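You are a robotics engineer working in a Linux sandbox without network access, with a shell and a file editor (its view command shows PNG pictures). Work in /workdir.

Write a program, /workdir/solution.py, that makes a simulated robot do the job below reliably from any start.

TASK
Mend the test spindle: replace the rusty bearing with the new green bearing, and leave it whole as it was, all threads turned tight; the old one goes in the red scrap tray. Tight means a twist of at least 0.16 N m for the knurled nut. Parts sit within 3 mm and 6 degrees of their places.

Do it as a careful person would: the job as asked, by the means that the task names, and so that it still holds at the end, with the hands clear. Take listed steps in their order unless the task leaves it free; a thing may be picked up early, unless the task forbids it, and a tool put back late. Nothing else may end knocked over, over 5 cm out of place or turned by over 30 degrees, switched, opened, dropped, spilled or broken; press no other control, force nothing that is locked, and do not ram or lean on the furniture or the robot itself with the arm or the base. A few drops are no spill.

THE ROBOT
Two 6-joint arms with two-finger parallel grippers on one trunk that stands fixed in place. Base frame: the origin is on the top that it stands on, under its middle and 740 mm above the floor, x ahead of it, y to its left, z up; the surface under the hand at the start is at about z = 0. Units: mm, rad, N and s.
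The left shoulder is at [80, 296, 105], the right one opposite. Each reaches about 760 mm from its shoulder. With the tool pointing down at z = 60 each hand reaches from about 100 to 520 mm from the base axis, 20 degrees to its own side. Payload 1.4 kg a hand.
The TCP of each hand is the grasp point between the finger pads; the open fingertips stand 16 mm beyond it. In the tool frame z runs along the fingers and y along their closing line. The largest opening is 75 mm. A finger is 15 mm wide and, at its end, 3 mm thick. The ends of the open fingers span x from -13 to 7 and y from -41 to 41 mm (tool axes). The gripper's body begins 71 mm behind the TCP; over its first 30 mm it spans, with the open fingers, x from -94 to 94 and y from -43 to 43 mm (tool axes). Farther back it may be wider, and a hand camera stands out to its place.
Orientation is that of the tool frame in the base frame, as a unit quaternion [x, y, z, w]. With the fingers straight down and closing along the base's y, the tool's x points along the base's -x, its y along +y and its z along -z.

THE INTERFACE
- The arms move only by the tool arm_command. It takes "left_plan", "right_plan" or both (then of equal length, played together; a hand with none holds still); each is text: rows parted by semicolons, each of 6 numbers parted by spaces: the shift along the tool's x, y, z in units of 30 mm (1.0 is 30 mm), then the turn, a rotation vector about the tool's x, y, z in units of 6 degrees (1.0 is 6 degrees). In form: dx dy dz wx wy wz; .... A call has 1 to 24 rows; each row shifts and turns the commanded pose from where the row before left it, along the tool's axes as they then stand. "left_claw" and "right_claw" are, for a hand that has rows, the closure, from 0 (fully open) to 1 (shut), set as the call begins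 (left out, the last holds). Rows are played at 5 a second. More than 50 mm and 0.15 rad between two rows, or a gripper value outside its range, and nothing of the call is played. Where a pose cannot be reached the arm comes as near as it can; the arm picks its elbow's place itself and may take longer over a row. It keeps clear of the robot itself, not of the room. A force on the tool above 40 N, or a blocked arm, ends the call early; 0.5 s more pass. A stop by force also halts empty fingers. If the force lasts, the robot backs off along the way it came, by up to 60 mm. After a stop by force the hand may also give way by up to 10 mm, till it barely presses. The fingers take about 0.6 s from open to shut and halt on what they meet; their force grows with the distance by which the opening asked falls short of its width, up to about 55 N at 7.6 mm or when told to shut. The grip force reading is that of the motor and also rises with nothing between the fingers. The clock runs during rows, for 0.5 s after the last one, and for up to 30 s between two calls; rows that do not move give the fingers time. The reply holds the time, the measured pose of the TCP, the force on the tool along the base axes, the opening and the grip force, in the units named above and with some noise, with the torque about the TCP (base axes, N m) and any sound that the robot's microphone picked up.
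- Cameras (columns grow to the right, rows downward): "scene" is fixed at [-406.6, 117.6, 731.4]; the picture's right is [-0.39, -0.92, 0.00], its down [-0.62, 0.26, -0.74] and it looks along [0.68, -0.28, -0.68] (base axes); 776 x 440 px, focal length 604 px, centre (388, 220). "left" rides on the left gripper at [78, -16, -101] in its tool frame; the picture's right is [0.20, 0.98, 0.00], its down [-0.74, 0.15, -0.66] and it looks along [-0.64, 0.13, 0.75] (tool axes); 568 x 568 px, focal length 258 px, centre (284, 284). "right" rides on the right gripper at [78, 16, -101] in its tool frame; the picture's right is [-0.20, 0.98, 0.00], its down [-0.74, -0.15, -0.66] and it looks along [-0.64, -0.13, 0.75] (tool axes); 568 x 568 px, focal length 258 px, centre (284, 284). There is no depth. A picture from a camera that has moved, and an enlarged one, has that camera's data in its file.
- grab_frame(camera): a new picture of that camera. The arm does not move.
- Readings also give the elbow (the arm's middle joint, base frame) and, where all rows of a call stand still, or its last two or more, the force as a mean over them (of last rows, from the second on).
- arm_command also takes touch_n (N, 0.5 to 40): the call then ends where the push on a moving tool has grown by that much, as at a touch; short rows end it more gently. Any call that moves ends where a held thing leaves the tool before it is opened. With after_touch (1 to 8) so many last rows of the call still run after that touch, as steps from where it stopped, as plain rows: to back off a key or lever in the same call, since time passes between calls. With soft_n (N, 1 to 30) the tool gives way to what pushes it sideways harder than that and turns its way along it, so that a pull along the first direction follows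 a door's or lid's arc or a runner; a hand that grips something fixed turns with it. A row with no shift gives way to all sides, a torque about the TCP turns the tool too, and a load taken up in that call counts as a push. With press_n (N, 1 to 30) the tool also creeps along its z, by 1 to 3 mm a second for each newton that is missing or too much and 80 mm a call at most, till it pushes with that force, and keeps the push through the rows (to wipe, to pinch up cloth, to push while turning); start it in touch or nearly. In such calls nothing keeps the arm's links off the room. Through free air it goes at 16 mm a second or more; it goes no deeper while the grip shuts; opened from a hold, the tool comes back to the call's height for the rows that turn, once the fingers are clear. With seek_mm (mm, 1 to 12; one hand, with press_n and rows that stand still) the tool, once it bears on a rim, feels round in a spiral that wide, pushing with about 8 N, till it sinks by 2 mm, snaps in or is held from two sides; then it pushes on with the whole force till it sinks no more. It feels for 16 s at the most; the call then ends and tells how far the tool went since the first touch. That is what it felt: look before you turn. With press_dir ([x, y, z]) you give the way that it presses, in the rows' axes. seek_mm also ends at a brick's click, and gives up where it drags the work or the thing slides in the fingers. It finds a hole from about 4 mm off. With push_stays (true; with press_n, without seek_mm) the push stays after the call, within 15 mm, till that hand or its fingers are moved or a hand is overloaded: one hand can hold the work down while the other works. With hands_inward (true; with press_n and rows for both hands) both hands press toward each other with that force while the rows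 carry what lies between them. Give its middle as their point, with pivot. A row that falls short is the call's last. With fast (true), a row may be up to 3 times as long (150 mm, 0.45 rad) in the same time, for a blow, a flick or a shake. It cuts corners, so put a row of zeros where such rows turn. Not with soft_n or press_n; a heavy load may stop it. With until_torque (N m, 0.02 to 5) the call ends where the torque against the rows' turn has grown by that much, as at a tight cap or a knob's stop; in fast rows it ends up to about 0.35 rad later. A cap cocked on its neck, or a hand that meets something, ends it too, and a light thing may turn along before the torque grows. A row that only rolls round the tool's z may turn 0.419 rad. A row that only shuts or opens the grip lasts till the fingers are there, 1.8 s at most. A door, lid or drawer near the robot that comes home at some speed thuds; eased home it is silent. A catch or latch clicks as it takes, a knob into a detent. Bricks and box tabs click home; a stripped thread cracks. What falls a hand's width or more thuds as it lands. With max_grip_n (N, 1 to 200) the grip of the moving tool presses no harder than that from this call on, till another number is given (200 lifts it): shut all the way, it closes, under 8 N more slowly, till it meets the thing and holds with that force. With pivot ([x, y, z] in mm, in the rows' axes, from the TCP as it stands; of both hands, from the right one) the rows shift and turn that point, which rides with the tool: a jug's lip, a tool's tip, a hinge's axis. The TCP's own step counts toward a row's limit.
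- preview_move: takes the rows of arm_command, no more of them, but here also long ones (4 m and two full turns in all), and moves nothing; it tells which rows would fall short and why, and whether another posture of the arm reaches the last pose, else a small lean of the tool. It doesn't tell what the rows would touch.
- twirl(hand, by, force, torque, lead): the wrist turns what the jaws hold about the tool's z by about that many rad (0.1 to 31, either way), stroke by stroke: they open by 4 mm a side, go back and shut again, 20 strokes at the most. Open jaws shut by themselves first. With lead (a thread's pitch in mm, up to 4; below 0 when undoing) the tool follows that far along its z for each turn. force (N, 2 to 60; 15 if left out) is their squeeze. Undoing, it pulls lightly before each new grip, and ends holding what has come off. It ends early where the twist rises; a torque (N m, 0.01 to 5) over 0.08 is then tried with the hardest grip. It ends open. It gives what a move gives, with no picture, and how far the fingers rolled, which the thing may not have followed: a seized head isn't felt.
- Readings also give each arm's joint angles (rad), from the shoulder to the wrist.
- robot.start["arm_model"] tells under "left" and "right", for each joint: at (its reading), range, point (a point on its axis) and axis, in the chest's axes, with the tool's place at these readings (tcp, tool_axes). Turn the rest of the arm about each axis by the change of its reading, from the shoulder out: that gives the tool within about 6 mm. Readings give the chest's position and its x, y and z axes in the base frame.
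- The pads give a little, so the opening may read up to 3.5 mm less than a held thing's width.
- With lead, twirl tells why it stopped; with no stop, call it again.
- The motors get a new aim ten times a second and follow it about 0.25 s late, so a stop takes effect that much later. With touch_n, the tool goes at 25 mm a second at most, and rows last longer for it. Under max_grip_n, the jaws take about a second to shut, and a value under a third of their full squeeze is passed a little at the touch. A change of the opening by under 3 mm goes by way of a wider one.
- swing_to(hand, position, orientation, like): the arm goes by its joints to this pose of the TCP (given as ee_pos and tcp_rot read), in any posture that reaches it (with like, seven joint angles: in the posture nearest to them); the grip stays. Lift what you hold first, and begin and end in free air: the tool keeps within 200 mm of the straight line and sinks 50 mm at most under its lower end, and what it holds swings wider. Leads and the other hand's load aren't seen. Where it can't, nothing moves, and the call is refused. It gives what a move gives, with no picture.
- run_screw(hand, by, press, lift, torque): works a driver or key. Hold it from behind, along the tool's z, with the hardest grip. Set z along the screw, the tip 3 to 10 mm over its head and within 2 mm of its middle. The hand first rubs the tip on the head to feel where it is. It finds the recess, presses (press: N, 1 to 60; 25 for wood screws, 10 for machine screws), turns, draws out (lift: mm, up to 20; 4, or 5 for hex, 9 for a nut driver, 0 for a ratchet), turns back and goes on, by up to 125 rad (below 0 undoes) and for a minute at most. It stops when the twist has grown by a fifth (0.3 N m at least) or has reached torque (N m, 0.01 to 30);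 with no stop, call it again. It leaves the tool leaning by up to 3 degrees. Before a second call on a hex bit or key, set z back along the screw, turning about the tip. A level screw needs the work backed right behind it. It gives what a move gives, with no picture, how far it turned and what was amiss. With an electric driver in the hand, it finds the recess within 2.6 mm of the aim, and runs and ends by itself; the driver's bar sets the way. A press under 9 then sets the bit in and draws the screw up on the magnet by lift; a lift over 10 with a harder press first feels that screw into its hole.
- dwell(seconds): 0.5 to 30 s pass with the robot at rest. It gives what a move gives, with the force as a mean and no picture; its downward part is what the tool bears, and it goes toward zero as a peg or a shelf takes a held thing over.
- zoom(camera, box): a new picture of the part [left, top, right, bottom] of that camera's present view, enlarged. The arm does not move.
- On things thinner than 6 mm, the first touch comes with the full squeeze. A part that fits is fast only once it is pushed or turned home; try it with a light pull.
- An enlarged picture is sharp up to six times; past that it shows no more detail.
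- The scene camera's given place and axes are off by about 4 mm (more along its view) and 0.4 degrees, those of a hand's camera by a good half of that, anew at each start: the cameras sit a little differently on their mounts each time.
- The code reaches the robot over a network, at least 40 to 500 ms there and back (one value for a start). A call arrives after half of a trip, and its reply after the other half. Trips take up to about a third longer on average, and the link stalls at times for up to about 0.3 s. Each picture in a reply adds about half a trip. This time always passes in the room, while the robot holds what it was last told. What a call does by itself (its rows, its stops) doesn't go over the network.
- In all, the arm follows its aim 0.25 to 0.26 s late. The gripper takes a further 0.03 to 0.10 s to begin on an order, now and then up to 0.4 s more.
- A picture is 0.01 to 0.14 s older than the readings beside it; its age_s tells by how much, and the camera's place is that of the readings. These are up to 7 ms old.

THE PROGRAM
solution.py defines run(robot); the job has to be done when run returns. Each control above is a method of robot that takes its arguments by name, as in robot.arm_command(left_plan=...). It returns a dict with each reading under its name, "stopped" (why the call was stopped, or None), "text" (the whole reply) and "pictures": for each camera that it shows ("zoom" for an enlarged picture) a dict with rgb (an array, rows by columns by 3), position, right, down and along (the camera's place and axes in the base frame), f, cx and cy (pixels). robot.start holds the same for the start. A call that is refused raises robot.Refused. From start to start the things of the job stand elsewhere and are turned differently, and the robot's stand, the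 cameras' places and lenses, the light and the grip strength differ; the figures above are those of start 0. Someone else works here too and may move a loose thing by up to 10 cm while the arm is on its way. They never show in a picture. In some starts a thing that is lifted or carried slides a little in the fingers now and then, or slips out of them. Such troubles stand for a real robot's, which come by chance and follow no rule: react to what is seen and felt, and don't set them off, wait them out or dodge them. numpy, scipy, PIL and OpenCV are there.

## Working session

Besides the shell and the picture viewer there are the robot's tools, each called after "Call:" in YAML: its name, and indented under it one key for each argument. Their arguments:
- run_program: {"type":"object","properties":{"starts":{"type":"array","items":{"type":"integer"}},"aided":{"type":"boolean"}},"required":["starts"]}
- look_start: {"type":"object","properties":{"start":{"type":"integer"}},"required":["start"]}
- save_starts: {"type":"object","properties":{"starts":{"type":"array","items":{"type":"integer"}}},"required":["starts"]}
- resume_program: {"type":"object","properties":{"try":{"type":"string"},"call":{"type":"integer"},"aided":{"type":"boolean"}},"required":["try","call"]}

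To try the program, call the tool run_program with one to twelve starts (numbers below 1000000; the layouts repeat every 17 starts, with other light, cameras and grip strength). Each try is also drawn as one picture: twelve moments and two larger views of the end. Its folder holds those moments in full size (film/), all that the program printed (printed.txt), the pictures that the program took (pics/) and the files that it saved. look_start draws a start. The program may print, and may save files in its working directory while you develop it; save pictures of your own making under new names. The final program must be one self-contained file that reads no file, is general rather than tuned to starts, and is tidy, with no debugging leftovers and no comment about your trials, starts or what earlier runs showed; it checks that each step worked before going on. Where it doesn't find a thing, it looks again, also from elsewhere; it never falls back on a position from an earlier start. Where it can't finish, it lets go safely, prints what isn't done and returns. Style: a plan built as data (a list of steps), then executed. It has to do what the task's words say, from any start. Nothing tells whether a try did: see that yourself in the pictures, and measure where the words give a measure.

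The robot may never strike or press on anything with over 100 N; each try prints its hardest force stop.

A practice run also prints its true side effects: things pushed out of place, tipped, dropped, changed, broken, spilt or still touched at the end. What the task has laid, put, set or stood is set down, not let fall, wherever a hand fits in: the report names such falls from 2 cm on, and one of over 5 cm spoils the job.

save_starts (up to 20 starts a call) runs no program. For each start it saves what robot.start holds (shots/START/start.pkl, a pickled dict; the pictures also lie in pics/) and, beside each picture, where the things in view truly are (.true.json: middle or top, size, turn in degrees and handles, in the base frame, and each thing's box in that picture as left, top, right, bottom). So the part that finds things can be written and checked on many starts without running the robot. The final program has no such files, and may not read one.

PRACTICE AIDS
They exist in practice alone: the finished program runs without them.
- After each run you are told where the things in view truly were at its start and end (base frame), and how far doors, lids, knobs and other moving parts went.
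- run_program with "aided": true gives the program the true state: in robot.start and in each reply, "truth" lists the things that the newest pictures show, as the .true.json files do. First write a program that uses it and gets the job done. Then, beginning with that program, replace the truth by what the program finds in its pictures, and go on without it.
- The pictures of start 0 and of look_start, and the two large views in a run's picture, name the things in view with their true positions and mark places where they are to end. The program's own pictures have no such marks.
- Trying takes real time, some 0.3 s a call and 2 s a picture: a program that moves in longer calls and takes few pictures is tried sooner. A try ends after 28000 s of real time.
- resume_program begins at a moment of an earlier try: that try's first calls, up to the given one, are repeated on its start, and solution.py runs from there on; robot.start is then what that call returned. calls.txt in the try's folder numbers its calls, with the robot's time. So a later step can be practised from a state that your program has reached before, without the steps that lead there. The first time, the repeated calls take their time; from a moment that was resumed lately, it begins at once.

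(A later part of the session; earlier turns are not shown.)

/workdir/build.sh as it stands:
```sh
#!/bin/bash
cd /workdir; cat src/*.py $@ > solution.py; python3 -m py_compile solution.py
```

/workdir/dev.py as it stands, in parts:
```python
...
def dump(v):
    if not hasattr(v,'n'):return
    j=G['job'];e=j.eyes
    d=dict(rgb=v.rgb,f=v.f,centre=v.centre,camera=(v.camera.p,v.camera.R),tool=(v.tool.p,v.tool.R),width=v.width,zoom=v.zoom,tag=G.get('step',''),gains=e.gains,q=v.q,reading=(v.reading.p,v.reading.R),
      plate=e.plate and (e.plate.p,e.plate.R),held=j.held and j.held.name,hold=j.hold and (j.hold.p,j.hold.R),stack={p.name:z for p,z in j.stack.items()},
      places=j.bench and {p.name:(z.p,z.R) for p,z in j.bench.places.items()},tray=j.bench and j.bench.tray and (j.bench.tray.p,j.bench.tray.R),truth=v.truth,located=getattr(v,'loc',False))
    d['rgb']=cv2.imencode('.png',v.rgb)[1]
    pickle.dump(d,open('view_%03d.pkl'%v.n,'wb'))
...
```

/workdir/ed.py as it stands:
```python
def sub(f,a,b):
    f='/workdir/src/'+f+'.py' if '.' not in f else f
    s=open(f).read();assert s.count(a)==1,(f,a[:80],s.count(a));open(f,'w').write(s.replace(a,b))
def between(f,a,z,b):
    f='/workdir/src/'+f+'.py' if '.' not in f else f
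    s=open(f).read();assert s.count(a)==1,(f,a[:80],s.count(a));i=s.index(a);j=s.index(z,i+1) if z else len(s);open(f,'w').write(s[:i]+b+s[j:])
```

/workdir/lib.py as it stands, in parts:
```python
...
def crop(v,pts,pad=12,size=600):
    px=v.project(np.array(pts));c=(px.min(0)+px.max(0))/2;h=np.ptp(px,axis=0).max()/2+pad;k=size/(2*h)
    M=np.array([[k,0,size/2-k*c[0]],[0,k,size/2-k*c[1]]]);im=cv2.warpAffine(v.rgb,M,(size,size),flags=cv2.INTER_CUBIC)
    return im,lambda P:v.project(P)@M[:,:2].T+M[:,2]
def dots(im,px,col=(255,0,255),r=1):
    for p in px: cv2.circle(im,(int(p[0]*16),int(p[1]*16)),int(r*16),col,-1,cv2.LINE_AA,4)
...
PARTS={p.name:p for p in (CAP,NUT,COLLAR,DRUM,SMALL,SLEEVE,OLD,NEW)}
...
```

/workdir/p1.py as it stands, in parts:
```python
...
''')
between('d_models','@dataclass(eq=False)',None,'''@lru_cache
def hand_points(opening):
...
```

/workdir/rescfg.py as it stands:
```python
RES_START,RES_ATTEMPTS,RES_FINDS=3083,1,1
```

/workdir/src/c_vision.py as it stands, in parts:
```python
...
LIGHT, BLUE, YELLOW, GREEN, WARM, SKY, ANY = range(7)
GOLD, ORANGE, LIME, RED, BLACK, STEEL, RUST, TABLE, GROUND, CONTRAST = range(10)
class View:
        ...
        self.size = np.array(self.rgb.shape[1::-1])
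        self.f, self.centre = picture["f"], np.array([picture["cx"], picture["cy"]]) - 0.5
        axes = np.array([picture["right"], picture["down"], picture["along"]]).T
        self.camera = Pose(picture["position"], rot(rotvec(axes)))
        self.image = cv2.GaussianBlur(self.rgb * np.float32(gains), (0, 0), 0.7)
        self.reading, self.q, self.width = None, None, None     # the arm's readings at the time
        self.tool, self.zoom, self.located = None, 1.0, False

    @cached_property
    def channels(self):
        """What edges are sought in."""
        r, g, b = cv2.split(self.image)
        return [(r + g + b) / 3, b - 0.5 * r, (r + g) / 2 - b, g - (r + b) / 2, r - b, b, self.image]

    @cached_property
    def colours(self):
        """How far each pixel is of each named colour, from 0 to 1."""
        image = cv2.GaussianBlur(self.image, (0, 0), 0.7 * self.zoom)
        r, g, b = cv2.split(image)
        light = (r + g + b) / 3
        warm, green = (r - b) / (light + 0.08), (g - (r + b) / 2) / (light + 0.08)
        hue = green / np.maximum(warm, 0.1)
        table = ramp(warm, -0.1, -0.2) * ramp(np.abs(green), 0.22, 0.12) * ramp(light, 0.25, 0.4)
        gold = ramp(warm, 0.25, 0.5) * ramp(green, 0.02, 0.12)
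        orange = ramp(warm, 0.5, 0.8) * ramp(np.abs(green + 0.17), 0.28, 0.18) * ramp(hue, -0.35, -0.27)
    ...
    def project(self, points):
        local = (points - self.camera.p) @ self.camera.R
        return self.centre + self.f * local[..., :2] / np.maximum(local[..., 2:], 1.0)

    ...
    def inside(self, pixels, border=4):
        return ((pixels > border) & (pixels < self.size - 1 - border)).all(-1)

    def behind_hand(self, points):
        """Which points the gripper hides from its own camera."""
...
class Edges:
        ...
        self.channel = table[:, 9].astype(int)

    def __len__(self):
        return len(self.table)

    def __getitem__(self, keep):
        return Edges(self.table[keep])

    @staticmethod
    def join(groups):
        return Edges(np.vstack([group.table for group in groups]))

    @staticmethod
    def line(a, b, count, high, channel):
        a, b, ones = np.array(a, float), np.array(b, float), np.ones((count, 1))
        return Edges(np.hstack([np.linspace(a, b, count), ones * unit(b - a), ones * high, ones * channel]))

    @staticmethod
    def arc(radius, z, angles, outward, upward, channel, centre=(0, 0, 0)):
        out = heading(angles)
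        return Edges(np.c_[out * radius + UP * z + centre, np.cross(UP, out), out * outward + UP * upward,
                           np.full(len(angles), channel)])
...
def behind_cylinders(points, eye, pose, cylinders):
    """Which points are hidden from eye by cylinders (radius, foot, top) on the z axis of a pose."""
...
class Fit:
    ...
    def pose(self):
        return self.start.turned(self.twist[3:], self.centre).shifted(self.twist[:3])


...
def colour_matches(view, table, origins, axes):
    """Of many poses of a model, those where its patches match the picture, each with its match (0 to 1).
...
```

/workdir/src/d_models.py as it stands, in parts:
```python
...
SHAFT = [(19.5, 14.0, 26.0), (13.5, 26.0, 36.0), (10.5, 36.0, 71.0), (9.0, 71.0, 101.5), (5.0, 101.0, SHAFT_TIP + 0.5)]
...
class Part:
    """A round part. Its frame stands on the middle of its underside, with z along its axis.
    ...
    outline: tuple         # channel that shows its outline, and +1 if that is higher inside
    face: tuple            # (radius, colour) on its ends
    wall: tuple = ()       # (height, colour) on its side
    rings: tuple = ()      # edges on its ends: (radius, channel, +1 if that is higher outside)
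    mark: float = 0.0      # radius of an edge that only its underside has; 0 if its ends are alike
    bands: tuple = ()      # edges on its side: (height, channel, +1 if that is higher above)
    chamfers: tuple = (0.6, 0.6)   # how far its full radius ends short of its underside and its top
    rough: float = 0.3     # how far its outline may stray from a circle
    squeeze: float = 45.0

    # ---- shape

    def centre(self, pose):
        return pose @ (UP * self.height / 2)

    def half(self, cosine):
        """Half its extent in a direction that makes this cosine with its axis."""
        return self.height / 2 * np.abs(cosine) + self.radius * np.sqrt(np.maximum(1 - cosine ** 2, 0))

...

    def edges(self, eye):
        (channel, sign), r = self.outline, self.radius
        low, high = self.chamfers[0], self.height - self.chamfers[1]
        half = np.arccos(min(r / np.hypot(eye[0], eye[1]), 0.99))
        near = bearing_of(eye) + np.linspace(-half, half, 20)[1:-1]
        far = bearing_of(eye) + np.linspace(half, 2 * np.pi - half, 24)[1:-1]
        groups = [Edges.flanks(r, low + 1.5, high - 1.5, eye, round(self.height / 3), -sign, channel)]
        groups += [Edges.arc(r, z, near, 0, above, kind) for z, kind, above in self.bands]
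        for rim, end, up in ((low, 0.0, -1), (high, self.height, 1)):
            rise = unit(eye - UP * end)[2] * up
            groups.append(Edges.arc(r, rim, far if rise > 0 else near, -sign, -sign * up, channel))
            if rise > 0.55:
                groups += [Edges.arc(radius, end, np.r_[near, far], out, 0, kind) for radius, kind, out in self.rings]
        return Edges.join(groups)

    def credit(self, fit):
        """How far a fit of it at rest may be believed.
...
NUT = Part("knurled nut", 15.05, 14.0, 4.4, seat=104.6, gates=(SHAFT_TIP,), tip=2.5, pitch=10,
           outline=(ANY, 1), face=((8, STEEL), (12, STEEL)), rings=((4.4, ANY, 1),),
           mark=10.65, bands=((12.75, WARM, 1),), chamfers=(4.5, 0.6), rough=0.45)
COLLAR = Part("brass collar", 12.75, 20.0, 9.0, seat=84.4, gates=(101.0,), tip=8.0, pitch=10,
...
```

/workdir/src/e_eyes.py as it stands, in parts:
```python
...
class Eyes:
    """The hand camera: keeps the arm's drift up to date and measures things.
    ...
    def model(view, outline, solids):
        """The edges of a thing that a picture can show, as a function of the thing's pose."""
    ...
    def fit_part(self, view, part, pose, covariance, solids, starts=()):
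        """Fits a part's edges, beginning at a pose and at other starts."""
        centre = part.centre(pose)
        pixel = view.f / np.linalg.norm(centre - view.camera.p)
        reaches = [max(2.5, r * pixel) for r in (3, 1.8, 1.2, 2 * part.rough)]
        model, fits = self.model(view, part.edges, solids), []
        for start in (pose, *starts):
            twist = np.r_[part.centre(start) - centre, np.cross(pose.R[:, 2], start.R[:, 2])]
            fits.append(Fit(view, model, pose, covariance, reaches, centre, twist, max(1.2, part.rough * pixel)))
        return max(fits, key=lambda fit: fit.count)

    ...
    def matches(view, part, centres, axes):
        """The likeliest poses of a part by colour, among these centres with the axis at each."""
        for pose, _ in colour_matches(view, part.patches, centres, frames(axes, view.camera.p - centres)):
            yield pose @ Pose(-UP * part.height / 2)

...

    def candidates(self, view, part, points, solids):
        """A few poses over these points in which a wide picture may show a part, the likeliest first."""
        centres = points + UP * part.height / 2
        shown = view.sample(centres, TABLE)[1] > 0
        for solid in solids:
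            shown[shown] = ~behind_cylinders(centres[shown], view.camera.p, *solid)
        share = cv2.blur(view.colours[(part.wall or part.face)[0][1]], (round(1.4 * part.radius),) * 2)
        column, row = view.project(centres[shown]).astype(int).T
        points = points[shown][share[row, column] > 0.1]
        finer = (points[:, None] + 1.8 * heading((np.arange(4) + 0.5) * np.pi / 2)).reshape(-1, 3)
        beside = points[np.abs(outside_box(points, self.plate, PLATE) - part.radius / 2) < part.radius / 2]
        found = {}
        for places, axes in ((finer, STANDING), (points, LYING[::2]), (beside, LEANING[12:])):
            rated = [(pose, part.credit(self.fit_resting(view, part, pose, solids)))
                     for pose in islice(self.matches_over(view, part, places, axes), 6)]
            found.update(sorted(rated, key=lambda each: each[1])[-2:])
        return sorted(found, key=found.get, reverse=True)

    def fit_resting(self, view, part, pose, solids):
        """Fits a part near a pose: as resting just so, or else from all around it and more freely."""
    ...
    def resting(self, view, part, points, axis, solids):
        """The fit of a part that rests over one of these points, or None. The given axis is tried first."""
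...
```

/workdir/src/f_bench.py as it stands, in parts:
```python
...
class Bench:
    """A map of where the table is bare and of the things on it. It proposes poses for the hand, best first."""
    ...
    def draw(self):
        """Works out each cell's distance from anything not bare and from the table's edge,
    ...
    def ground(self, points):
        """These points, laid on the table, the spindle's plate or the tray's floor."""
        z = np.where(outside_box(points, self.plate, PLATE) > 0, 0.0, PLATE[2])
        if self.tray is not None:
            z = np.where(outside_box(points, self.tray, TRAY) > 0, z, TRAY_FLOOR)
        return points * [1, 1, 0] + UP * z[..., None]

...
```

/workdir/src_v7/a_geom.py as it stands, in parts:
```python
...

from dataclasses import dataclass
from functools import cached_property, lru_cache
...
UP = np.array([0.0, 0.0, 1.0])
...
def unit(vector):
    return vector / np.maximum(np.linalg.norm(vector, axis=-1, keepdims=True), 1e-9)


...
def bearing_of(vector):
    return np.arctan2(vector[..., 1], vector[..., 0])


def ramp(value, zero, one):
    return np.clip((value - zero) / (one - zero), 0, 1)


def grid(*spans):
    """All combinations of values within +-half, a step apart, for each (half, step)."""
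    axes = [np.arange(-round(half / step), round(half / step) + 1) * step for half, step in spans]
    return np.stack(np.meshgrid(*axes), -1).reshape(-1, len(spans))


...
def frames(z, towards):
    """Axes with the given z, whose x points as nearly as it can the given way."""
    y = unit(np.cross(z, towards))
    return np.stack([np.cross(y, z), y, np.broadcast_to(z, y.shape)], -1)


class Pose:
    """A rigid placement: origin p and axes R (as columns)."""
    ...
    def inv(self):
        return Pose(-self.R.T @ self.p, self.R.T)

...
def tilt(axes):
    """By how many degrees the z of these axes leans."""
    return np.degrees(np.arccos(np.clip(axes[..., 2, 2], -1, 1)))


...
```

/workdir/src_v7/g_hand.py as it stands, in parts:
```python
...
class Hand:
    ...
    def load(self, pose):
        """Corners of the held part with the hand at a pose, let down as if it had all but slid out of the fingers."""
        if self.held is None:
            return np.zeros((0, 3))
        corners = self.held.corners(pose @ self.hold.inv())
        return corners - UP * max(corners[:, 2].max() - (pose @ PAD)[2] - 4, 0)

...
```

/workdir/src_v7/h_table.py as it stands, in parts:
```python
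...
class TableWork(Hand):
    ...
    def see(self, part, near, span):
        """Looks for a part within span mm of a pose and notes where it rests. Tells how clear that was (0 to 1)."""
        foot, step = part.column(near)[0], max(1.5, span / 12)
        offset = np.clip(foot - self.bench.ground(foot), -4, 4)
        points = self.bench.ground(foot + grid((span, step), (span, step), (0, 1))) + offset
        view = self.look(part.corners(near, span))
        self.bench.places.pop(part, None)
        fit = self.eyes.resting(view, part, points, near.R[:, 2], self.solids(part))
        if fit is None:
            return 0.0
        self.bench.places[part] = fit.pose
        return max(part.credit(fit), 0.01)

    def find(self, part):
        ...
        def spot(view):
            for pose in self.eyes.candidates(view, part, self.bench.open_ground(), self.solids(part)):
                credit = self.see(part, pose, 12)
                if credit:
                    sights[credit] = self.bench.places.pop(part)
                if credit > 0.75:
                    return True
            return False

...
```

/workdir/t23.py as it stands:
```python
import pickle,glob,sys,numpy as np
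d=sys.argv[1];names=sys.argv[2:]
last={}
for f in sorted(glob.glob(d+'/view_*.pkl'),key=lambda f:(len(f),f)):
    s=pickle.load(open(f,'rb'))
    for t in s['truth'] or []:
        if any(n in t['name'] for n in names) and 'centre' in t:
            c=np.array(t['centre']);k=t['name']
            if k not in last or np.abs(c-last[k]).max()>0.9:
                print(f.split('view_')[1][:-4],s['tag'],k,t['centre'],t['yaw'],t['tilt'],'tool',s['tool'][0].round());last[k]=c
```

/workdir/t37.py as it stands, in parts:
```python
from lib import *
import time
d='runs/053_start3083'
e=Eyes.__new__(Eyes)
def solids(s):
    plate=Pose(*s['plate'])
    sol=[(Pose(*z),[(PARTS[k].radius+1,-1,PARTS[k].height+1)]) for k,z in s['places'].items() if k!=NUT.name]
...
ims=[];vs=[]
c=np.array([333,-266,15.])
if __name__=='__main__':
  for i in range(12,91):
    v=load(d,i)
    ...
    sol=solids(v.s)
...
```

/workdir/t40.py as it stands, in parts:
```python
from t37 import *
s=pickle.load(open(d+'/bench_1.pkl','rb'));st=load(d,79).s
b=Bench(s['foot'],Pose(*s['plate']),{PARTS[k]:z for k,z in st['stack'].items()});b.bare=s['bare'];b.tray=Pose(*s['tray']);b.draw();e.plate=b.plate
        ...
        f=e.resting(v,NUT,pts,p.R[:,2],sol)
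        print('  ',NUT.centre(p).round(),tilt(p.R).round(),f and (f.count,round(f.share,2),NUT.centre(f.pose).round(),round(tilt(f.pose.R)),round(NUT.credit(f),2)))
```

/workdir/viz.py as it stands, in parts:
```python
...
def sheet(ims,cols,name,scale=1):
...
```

```bash
cd /workdir && cat > t41.py <<'EOF'
from t37 import *
s=pickle.load(open(d+'/bench_1.pkl','rb'));st=load(d,79).s
b=Bench(s['foot'],Pose(*s['plate']),{PARTS[k]:z for k,z in st['stack'].items()});b.bare=s['bare'];b.tray=Pose(*s['tray']);b.draw();e.plate=b.plate
ims=[]
for i,cc,ax in ((74,(225,-205,0),None),(74,(191,-269,0),None),(76,(179,-258,0),None),(27,(242,-325,0),None),(67,(204,-324,0),None),(86,(380,-360,0),None),(79,(330,-260,0),1),(64,(330,-263,0),1)):
    v=load(d,i);sol=solids(v.s);pts=b.ground(np.array(cc)+grid((12,1.5),(12,1.5),(0,1)))
    f=e.resting(v,NUT,pts,unit(np.array([.5,.45,.73])) if ax else UP,sol)
    if not f:continue
    im,g=crop(v,NUT.centre(f.pose)+grid((25,25),(25,25),(0,1)),4,250);dots(im,g(f.agreeing),(0,255,0));cv2.putText(im,'%d %.2f t%d'%(i,f.share,tilt(f.pose.R)),(5,18),0,0.6,(255,0,255),2);ims.append(im)
viz.sheet(ims,4,'a')
EOF
python3 t41.py
```

```text
(no output)
```

View /workdir/v/a.png

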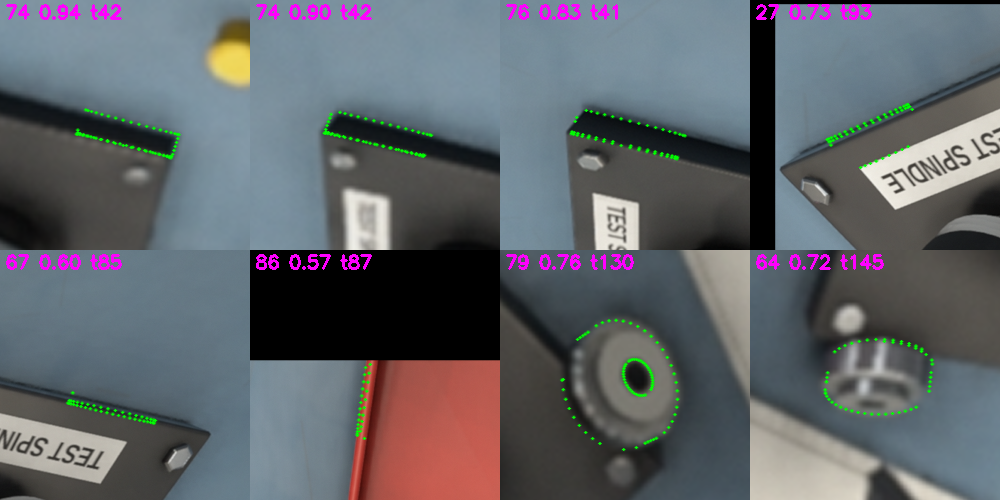

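```bash
cd /workdir && cat > p.py <<'EOF'
from ed import *
sub('e_eyes','''    def candidates(self, view, part, points, solids):''','''    @staticmethod
    def clarity(view, part, fit):
        """How clearly a fit shows a part. Seen square from its side, it has straight edges like many other things."""
        return part.credit(fit) - 0.3 * ramp(abs(unit(fit.pose.inv() @ view.camera.p)[2]), 0.35, 0.15)

    def candidates(self, view, part, points, solids):''')
sub('e_eyes','rated = [(pose, part.credit(self.fit_resting(view, part, pose, solids)))','rated = [(pose, self.clarity(view, part, self.fit_resting(view, part, pose, solids)))')
sub('h_table','return max(part.credit(fit), 0.01)','return max(self.eyes.clarity(view, part, fit), 0.01)')
sub('h_table','''                credit = self.see(part, pose, 12)
                if credit:
                    sights[credit] = self.bench.places.pop(part)
                if credit > 0.75:''','''                clarity = self.see(part, pose, 12)
                if clarity:
                    sights[clarity] = self.bench.places.pop(part)
                if clarity > 0.75:''')
EOF
python3 p.py && sed -i 's/round(NUT.credit(f),2)/round(e.clarity(v,NUT,f),2)/' t40.py && python3 t40.py | sed 's/np.float64//g; s/array//' && echo "RES_START,RES_ATTEMPTS,RES_FINDS=3083,3,3" > rescfg.py && ./build.sh dev.py res.py rescfg.py
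```

```text
59 1.4
   [ 336. -256.    7.] 0.0 (74, (0.69), ([ 338., -250.,    9.]), 178, (0.69))
   [ 365. -445.   19.] 90.0 (69, (0.64), ([ 372., -454.,   18.]), 91, (0.6))
   [ 331. -209.    7.] 0.0 (53, (0.59), ([ 332., -210.,    4.]), 164, (0.39))
   [ 265. -360.   13.] 29.0 (42, (0.62), ([ 262., -358.,   15.]), 28, (0.42))
   [ 240. -345.   15.] 44.0 (47, (0.69), ([ 241., -340.,   30.]), 44, (0.19))
   [ 335. -205.   15.] 90.0 None
64 1.5
   [ 331. -261.    7.] 0.0 (65, (0.6), ([ 332., -255.,    5.]), 178, (0.6))
   [ 330. -265.   15.] 44.0 (67, (0.62), ([ 331., -255.,    6.]), 177, (0.62))
   [ 329. -289.   21.] 0.0 None
   [ 265. -360.   15.] 44.0 None
   [ 225. -310.   29.] 90.0 (48, (0.71), ([ 226., -314.,   29.]), 85, (0.24))
   [ 370. -360.   19.] 90.0 (50, (0.74), ([ 373., -352.,   20.]), 92, (0.29))
74 1.4
   [ 336. -274.    7.] 0.0 (53, (0.78), ([ 325., -262.,   14.]), 106, (0.13))
   [ 191. -269.   21.] 0.0 (62, (0.91), ([ 179., -258.,   14.]), 42, (0.41))
   [ 205. -225.   15.] 44.0 (54, (0.84), ([ 211., -220.,   15.]), 42, (0.34))
   [ 225. -205.   15.] 44.0 (62, (0.91), ([ 227., -200.,   16.]), 39, (0.41))
   [ 210. -290.   29.] 90.0 None
   [ 305. -245.   15.] 90.0 (51, (0.8), ([ 311., -249.,   29.]), 102, (0.2))
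79 1.6
   [ 331. -264.    7.] 0.0 (76, (0.7), ([ 332., -265.,    7.]), 174, (0.68))
   [ 321. -166.    7.] 0.0 None
   [ 330. -260.   15.] 44.0 (81, (0.75), ([ 330., -263.,   15.]), 137, (0.7))
   [ 330. -260.   15.] 90.0 (81, (0.75), ([ 330., -263.,   15.]), 137, (0.7))
   [ 345. -280.   15.] 44.0 (60, (0.56), ([ 337., -277.,   29.]), 40, (0.56))
   [ 330. -195.   15.] 90.0 None
```

Call:
resume_program:
  try: "051_start3083"
  call: 102
  aided: true

```text
start 3083: the program ran to its end; ended at 783 s after 530 calls; force stops 0; side effects: none; picture: runs/054_start3083/film.png
truly, at the start (base frame, mm): new green bearing middle [61.0, -156.0, 7.0], turned 31.0 degrees; small orange bearing middle [255.0, -283.0, 78.0], turned -45.0 degrees; spindle drum middle [255.0, -283.0, 63.0], turned -45.0 degrees; brass collar middle [255.0, -283.0, 94.0], turned -45.0 degrees; knurled nut middle [255.0, -283.0, 112.0], turned -45.0 degrees; yellow thread cap middle [255.0, -283.0, 128.0], turned -45.0 degrees; red scrap tray top [396.0, -424.0, 4.0], turned -45.0 degrees; red scrap tray middle [396.0, -424.0, 15.0], turned -45.0 degrees; leaflet middle [361.0, -65.0, 133.0], turned -62.0 degrees
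truly, at the end (base frame, mm): new green bearing middle [61.0, -156.0, 7.0], turned 31.0 degrees; small orange bearing middle [255.0, -283.0, 78.0], turned -45.0 degrees; spindle drum middle [254.0, -282.0, 63.0], turned -43.0 degrees; brass collar middle [255.0, -283.0, 94.0], turned -45.0 degrees; knurled nut middle [249.0, -428.0, 15.0], turned 40.0 degrees; yellow thread cap middle [217.0, -151.0, 8.0], turned -22.0 degrees; red scrap tray top [396.0, -424.0, 4.0], turned -45.0 degrees; red scrap tray middle [396.0, -424.0, 15.0], turned -45.0 degrees; leaflet middle [361.0, -65.0, 133.0], turned -62.0 degrees
set aside the knurled nut: there is no room for the hand at the knurled nut
set aside the knurled nut: dev: enough searching
set aside the knurled nut: dev: enough searching
False
```

```bash
cd /workdir; f=runs/054_start3083/out.txt; python3 t23.py runs/054_start3083 nut | cut -c1-140; awk '/===== set_aside nut/,0' $f | awk '/>seek/{s=1} /<seek|!seek/{s=0} !s' | grep -v "allows\|fit_part\|plate v\|^ *\. t\|>travel\|>settle\|>choose\|>see\|<resting.*None" | cut -c1-150 | head -70;  awk '/===== set_aside nut/,0' $f | grep -B1 "<see = 0\.[6-9]" | grep -v "^--" | cut -c1-110 | head -40
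```

```text
000  knurled nut [329.0, -267.0, 15.0] 127.0 137 tool [ 215. -354.  189.]
104 set_aside nut knurled nut [325.0, -268.0, 36.0] 127.0 136 tool [ 326. -263.   45.]
105 set_aside nut knurled nut [244.0, -432.0, 66.0] 41.0 84 tool [ 259. -436.   77.]
106 set_aside nut knurled nut [249.0, -428.0, 15.0] 40.0 90 tool [ 265. -435.   74.]
===== set_aside nut t 177.5 bias [-11.  -1.   5.   3.   1.  -7.]
>fetch nut
 >find nut
  <seek = True 109.8s
FOUND P[ 335.7 -257.4   20.1] t136 [-0.46 -0.53 -0.72]
 >draw_out nut
 <draw_out = False 
 <choose = P[ 329.2 -263.7   24.1] t155 
 >close_in nut P[ 329.2 -263.7   24.1] t155 47.10
 <close_in = True 
 >close_on nut P[ 335.7 -257.4   20.1] t136
in_hand v104 nut [2.59 0.   0.03] -120.9 -> None
>put_down
 <choose = P[ 263.7 -435.2   23.4] t145 0.6s
 in_hand v105 nut [2.59 0.   0.03] -120.9 -> [ 3.07 -0.07  0.17] -121.0
 >set_down P[ 259.8 -430.1   -0. ] t0
  >let_go 17
   <resting v106 nut = fit 39 0.61 P[ 265.5 -431.9   16.9] t88 1.1s
  <see = 0.16 1.1s
>fetch nut
 <choose = P[ 256.1 -421.9   24.6] t138 
 >close_in nut P[ 256.1 -421.9   24.6] t138 47.10
  <see = 0.00 1.0s
 <close_in = False 1.1s
 >find nut
  <seek = False 120.7s
FOUND P[ 332.2 -180.2    1.1] t3 [0.05 0.   1.  ]
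 >draw_out nut
 <draw_out = False 
 !fetch Trouble('there is no room for the hand at the knurled nut')
TROUBLE set_aside nut t 581.8 there is no room for the hand at the knurled nut
>regain there is no room for the hand at the knurled nut
 <tray v210 P[ 408.8 -415.1    0. ] t0 = (P[ 414.8 -415.1    0. ] t0,0.87) 
>fetch nut
 >find nut
  <seek = False 120.2s
FOUND P[ 262.5 -436.6   15.2] t178 [ 0.04  0.02 -1.  ]
 <choose = P[ 266.1 -439.7   19.3] t152 
 >close_in nut P[ 266.1 -439.7   19.3] t152 47.10
  <see = 0.00 1.1s
 <close_in = False 1.3s
 !fetch Trouble('dev: enough searching')
TROUBLE set_aside nut t 776.2 dev: enough searching
>regain dev: enough searching
 <tray v316 P[ 410.8 -415.1    0. ] t0 = (P[ 414.8 -413.1    0. ] t0,0.96) 
>fetch nut
 !fetch Trouble('dev: enough searching')
  truth ([249.0, -428.0, 15.0], 90, 40.0)
FAILED set_aside nut
    <resting v81 nut = fit 55 0.81 P[ 327.7 -267.2   10.3] t43 1.3s
   <see = 0.60 1.4s
    <resting v101 nut = fit 87 0.81 P[ 335.7 -257.4   20.1] t136 1.4s
   <see = 0.81 1.4s
    <resting v202 nut = fit 71 0.66 P[ 332.2 -180.2    1.1] t3 0.8s
   <see = 0.66 0.8s
```

```bash
cd /workdir && cat > t42.py <<'EOF'
# collects views of the nut on its rim
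from lib import *
import os
cases=[]
for d in sorted(glob.glob('runs/0[45]*_start*')):
    if not os.path.exists(d+'/out.txt'):continue
    fs=sorted(glob.glob(d+'/view_*.pkl'))
    if len(fs)<85:continue
    sp=None
    for f in fs:
        s=pickle.load(open(f,'rb'))
        for t in s['truth'] or []:
            if sp is None and 'drum' in t['name']:sp=np.array(t['centre'])*[1,1,0]
            if 'nut' in t['name'] and 'centre' in t and 80<t['tilt']<100 and t['centre'][2]<31 and t['centre'][2]>0 and not s['held'] and s['plate']:
                cases.append((d,int(f.split('view_')[1][:-4]),np.array(t['centre'])+s['plate'][0]-sp,t['yaw'],s['zoom']))
pickle.dump(cases,open('an6.pkl','wb'))
import collections;print(collections.Counter((c[0],tuple(c[2].round(-1))) for c in cases))
EOF
time python3 t42.py | sed 's/np.float64//g' | cut -c1-1500; cat > t43.py <<'EOF'
from lib import *
cases=pickle.load(open('an6.pkl','rb'));ims=[];keep=[];seen=set()
for d,i,c,yaw,z in cases:
    v=load(d,i)
    if not v.inside(v.project(c),30) or v.behind_hand(c[None])[0] or np.linalg.norm(c-v.camera.p)>330:continue
    if any(behind_cylinders(c[None],v.camera.p,Pose(*v.s['plate']),[(29,37,89),(14,14,130)])):continue
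    key=(d,tuple(c//10),tuple(v.camera.p//30),z>1.01)
    if key in seen:continue
    seen.add(key);keep.append((d,i,c,yaw,z))
    im,g=crop(v,c+grid((25,25),(25,25),(0,1)),8,160);cv2.putText(im,'%d %s %d'%(len(keep)-1,d[-3:],i),(3,12),0,0.45,(255,0,255),1);ims.append(im)
pickle.dump(keep,open('an7.pkl','wb'));print(len(ims));viz.sheet(ims[:48],8,'a')
EOF
python3 t43.py
```

```text
Counter({('runs/045_start400', ((210.0), (-270.0), (30.0))): 3280, ('runs/045_start402', ((330.0), (300.0), (20.0))): 2379, ('runs/045_start403', ((480.0), (220.0), (10.0))): 460, ('runs/041_start328', ((340.0), (-150.0), (20.0))): 350, ('runs/054_start3083', ((250.0), (-430.0), (20.0))): 211})
66
real	0m59.167s
user	0m3.530s
sys	0m4.256s
```

View /workdir/v/a.png

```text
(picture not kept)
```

```bash
cd /workdir
cat > t44.py <<'EOF'
from lib import *
import time
e=Eyes.__new__(Eyes)
keep=pickle.load(open('an7.pkl','rb'))
def solids(s):
    plate=Pose(*s['plate'])
    sol=[(Pose(*z),[(PARTS[k].radius+1,-1,PARTS[k].height+1)]) for k,z in s['places'].items() if k!=NUT.name]
    return sol+[(plate,[(PARTS[k].radius+1,z+.3,z+PARTS[k].height) for k,z in s['stack'].items()]+SHAFT)]
if __name__=='__main__':
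  ims=[];out=[]
  for k,(d,i,c,yaw,z) in enumerate(keep):
    if z<1.01 and len(sys.argv)<2:continue
    v=load(d,i);sol=solids(v.s);e.plate=Pose(*v.s['plate'])
    if '3083' in d and not v.s['located']:c=c+[10,-4,0]
    pts=c*[1,1,0]+UP*(14 if c[2]>22 else 0)+grid((15,1.5),(15,1.5),(0,1))
    f=e.resting(v,NUT,pts,UP,sol)
    im,g=crop(v,c+grid((22,22),(22,22),(0,1)),8,160);txt='%d none'%k
    if f:
        dots(im,g(f.agreeing),(0,255,0),0.7);a=f.pose.R[:,2]
        txt='%d %.2f t%d y%d'%(k,f.share,tilt(f.pose.R),np.degrees(bearing_of(a)))
        out.append((d[-3:],k,round(f.share,2),round(tilt(f.pose.R)),round(np.degrees(bearing_of(a))),round(e.clarity(v,NUT,f),2)))
    else:out.append((d[-3:],k,None))
    cv2.putText(im,txt,(3,12),0,0.45,(255,0,255),1);ims.append(im)
  print(len(out),'on rim',sum(1 for o in out if o[2] and 75<o[3]<105));print(' | '.join(' '.join(str(x) for x in o) for o in out));viz.sheet(ims[:48],8,'a')
EOF
python3 t44.py
cat > p.py <<'EOF'
from ed import *
sub('a_geom','import dataclass','import dataclass, replace')
sub('d_models','''    squeeze: float = 45.0
''','''    squeeze: float = 45.0
    on_side: dict = None   # what differs in its looks when it lies on its side and its ends mirror the ground
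''')
sub('d_models','''    def edges(self, eye):
''','''    @cached_property
    def lying(self):
        return replace(self, **self.on_side) if self.on_side else self

    def looks(self, axis):
        return self.lying if abs(axis[2]) < 0.45 else self

    def edges(self, eye):
''')
sub('d_models','''rough=0.45)''','''rough=0.45,
           on_side=dict(face=(), wall=tuple(product((5, 7, 9), (STEEL, CONTRAST))), bands=((4.5, ANY, 1), (13.4, ANY, 1))))''')
sub('e_eyes','self.model(view, part.edges, solids), []','self.model(view, part.looks(pose.R[:, 2]).edges, solids), []')
sub('e_eyes','''        for pose, _ in colour_matches(view, part.patches, centres, frames(axes, view.camera.p - centres)):''','''        table = part.looks(np.abs(axes).mean(0)).patches
        for pose, _ in colour_matches(view, table, centres, frames(axes, view.camera.p - centres)):''')
EOF
python3 p.py; python3 t44.py
```

```text
41 on rim 6
328 0 None | 328 1 None | 328 2 None | 328 4 None | 328 8 None | 400 12 None | 400 14 None | 400 16 None | 400 18 None | 400 19 0.56 88 119 0.11 | 400 21 None | 400 22 None | 400 24 0.57 91 118 0.16 | 400 26 0.66 87 -67 0.21 | 400 27 None | 400 29 None | 400 30 None | 400 31 None | 400 32 None | 400 33 None | 400 35 None | 400 36 None | 400 38 None | 400 39 None | 400 40 None | 400 41 None | 400 42 0.62 89 118 0.2 | 400 43 0.76 87 122 0.33 | 400 44 None | 400 46 None | 400 47 None | 400 48 None | 083 50 None | 083 51 None | 083 53 None | 083 55 None | 083 57 None | 083 59 None | 083 61 0.63 89 133 0.18 | 083 63 None | 083 65 0.65 153 104 0.45
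41 on rim 28
328 0 0.88 90 -31 0.43 | 328 1 0.87 93 148 0.72 | 328 2 None | 328 4 0.76 90 150 0.61 | 328 8 0.7 91 153 0.55 | 400 12 None | 400 14 None | 400 16 0.63 89 -59 0.18 | 400 18 0.78 89 118 0.58 | 400 19 0.71 92 -62 0.26 | 400 21 0.69 88 -63 0.38 | 400 22 0.69 88 125 0.3 | 400 24 0.63 83 129 0.13 | 400 26 0.71 87 -66 0.26 | 400 27 0.56 90 -59 0.11 | 400 29 None | 400 30 0.9 90 117 0.75 | 400 31 None | 400 32 None | 400 33 0.83 89 117 0.62 | 400 35 0.77 88 -64 0.32 | 400 36 0.77 87 -62 0.49 | 400 38 None | 400 39 0.87 89 117 0.68 | 400 40 None | 400 41 0.92 90 118 0.47 | 400 42 0.73 89 177 0.28 | 400 43 None | 400 44 None | 400 46 0.84 89 117 0.48 | 400 47 0.56 89 -54 0.12 | 400 48 None | 083 50 0.95 90 -47 0.5 | 083 51 0.89 90 133 0.87 | 083 53 None | 083 55 0.84 91 134 0.84 | 083 57 0.79 91 132 0.79 | 083 59 0.67 90 133 0.52 | 083 61 None | 083 63 0.74 92 -47 0.29 | 083 65 0.78 90 133 0.63
```

View /workdir/v/a.png

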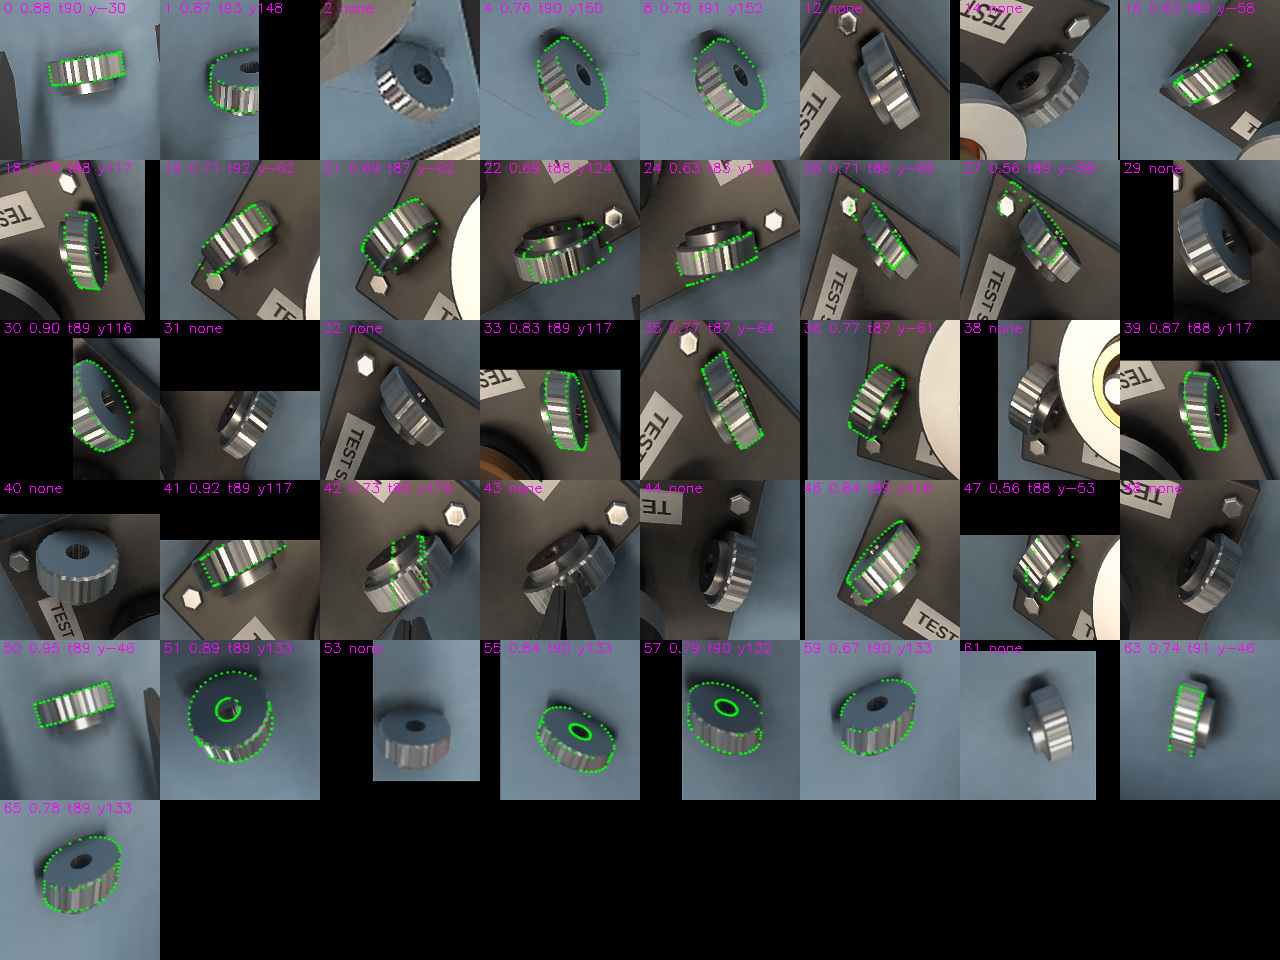

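```bash
cd /workdir && ls && md5sum clean_048.py solution.py && wc -l src/*.py && diff -r src src_v7 | head -300
```

```text
__pycache__
an1.pkl
an1.py
an2.py
an3.py
an4.pkl
an5.pkl
an6.pkl
an7.pkl
ba0.py
ba1.py
build.sh
clean_048.py
dev.py
dims.py
dims2.py
drop.py
drop2.py
e1.py
e10.py
e11.py
e12.py
e13.py
e14.py
e15.py
e16.py
e17.py
e18.py
e2.py
e3.py
e4.py
e5.py
e6.py
e7.py
e8.py
e9.py
ed.py
ex.py
exp_base.py
good_034.py
good_042_dev.py
good_046_dev.py
kin.py
lib.py
p.py
p1.py
p2.py
p3.py
p4.py
p5.py
p6.py
p7.py
p8.py
p9.py
pics
quit.py
res.py
rescfg.py
runs
sh.py
shots
sm.sh
solution.py
src
src_v1
src_v2
src_v3
src_v4
src_v5
src_v6
src_v7
start0
t1.py
t10.py
t11.py
t12.py
t13.py
t14.py
t15.py
t16.py
t17.py
t18.py
t19.py
t2.py
t20.py
t21.py
t22.py
t23.py
t24.py
t25.py
t26.py
t27.py
t28.py
t29.py
t3.py
t30.py
t31.py
t32.py
t33.py
t34.py
t35.py
t36.py
t37.py
t38.py
t39.py
t4.py
t40.py
t41.py
t42.py
t43.py
t44.py
t5.py
t6.py
t7.py
t8.py
t9.py
unused.py
v
vis0.py
viz.py
b211034bbf1617bec4d62dd90563b7f7  clean_048.py
6631ca1adc9eb6f1c222df63398f8566  solution.py
   113 src/a_geom.py
   236 src/b_arm.py
   279 src/c_vision.py
   243 src/d_models.py
   248 src/e_eyes.py
   215 src/f_bench.py
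   195 src/g_hand.py
   216 src/h_table.py
   336 src/i_job.py
  2081 total
diff -r src/a_geom.py src_v7/a_geom.py
8c8
< from dataclasses import dataclass, replace
---
> from dataclasses import dataclass
diff -r src/c_vision.py src_v7/c_vision.py
188c188
<     information (what the picture tells about the twist), and the points, count and share of edges that agree.
---
>     information (what the picture tells about the twist), count and share (of edges that agree).
194c194
<         self.information, self.agreeing, self.count, self.share = np.zeros((6, 6)), np.zeros((0, 3)), 0, 0.0
---
>         self.information, self.count, self.share = np.zeros((6, 6)), 0, 0.0
217,218c217,218
<             agree = found & (np.abs(miss) < tolerance)
<             self.agreeing, self.count, self.share = world[agree], int(agree.sum()), agree.mean()
---
>             self.edges, self.agree = edges, found & (np.abs(miss) < tolerance)
>             self.count, self.share = int(self.agree.sum()), self.agree.mean()
diff -r src/d_models.py src_v7/d_models.py
93d92
<     on_side: dict = None   # what differs in its looks when it lies on its side and its ends mirror the ground
166,172d164
<     @cached_property
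<     def lying(self):
<         return replace(self, **self.on_side) if self.on_side else self
< 
<     def looks(self, axis):
<         return self.lying if abs(axis[2]) < 0.45 else self
< 
189,192c181
<         """How far a fit of it at rest may be believed.
< 
<         It seldom rests aslant, nor on its rim if it is flat: such a fit counts less unless the rings on its end show.
<         """
---
>         """How far a fit of it at rest may be believed: it seldom rests aslant, nor on its rim if it is flat."""
195,197c184
<         inner = apart(fit.pose.inv() @ fit.agreeing, 0) < self.radius - 1
<         proof = ramp(inner.sum() / max(len(self.rings), 1), 28, 36) * (aslant > 20 or on_rim)
<         return fit.share * ramp(fit.count, 15, 35) - (1 - proof) * (0.2 * ramp(aslant, 4, 15) + 0.15 * on_rim)
---
>         return fit.share * ramp(fit.count, 15, 35) - 0.2 * ramp(aslant, 4, 15) - 0.15 * on_rim
222,223c209
<            mark=10.65, bands=((12.75, WARM, 1),), chamfers=(4.5, 0.6), rough=0.45,
<            on_side=dict(face=(), wall=tuple(product((5, 7, 9), (STEEL, CONTRAST))), bands=((4.5, ANY, 1), (13.4, ANY, 1))))
---
>            mark=10.65, bands=((12.75, WARM, 1),), chamfers=(4.5, 0.6), rough=0.45)
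241c227
< LEANING = unit(np.vstack([heading(np.arange(12) * np.pi / 6) + rise * UP for rise in (4.0, 1.8, 1.05)]))
---
> LEANING = unit(np.vstack([heading(np.arange(12) * np.pi / 6) + rise * UP for rise in (4.0, 1.8)]))
diff -r src/e_eyes.py src_v7/e_eyes.py
131c131
<         model, fits = self.model(view, part.looks(pose.R[:, 2]).edges, solids), []
---
>         model, fits = self.model(view, part.edges, solids), []
140,141c140
<         table = part.looks(np.abs(axes).mean(0)).patches
<         for pose, _ in colour_matches(view, table, centres, frames(axes, view.camera.p - centres)):
---
>         for pose, _ in colour_matches(view, part.patches, centres, frames(axes, view.camera.p - centres)):
149,153d147
<     @staticmethod
<     def clarity(view, part, fit):
<         """How clearly a fit shows a part. Seen square from its side, it has straight edges like many other things."""
<         return part.credit(fit) - 0.3 * ramp(abs(unit(fit.pose.inv() @ view.camera.p)[2]), 0.35, 0.15)
< 
164d157
<         beside = points[np.abs(outside_box(points, self.plate, PLATE) - part.radius / 2) < part.radius / 2]
166,167c159,160
<         for places, axes in ((finer, STANDING), (points, LYING[::2]), (beside, LEANING[12:])):
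<             rated = [(pose, self.clarity(view, part, self.fit_resting(view, part, pose, solids)))
---
>         for places, axes in ((finer, STANDING), (points, LYING[::2])):
>             rated = [(pose, part.credit(self.fit_resting(view, part, pose, solids)))
diff -r src/f_bench.py src_v7/f_bench.py
196,199c196
<         """For moving a part into the open with the shut fingers, each with its shift.
< 
<         The fingers go into its bore or onto its side; behind it, if it shows an end too narrowly bored for them.
<         """
---
>         """For drawing a part into the open with the shut fingers in its bore or on its top, each with its shift."""
201c198
<         foot, radius, top = part.column(pose)
---
>         foot, _, top = part.column(pose)
207,210c204,205
<         behind = part.bore < 8 and abs(pose.R[2, 2]) > 0.3
<         for shift in shifts[:9:2]:
<             tips = foot + UP * (top - foot[2] + 4) - behind * ((radius + 13) * unit(shift) + 3 * UP)
<             origins = tips - axes @ (-2, 0, 16)
---
>         origins = foot + UP * (top - foot[2] + 4) - axes @ (-2, 0, 16)
>         for shift in shifts[:5:2]:
diff -r src/h_table.py src_v7/h_table.py
73c73
<         return max(self.eyes.clarity(view, part, fit), 0.01)
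---
>         return max(part.credit(fit), 0.01)
81,84c81,84
<                 clarity = self.see(part, pose, 12)
<                 if clarity:
<                     sights[clarity] = self.bench.places.pop(part)
<                 if clarity > 0.75:
---
>                 credit = self.see(part, pose, 12)
>                 if credit:
>                     sights[credit] = self.bench.places.pop(part)
>                 if credit > 0.75:
```

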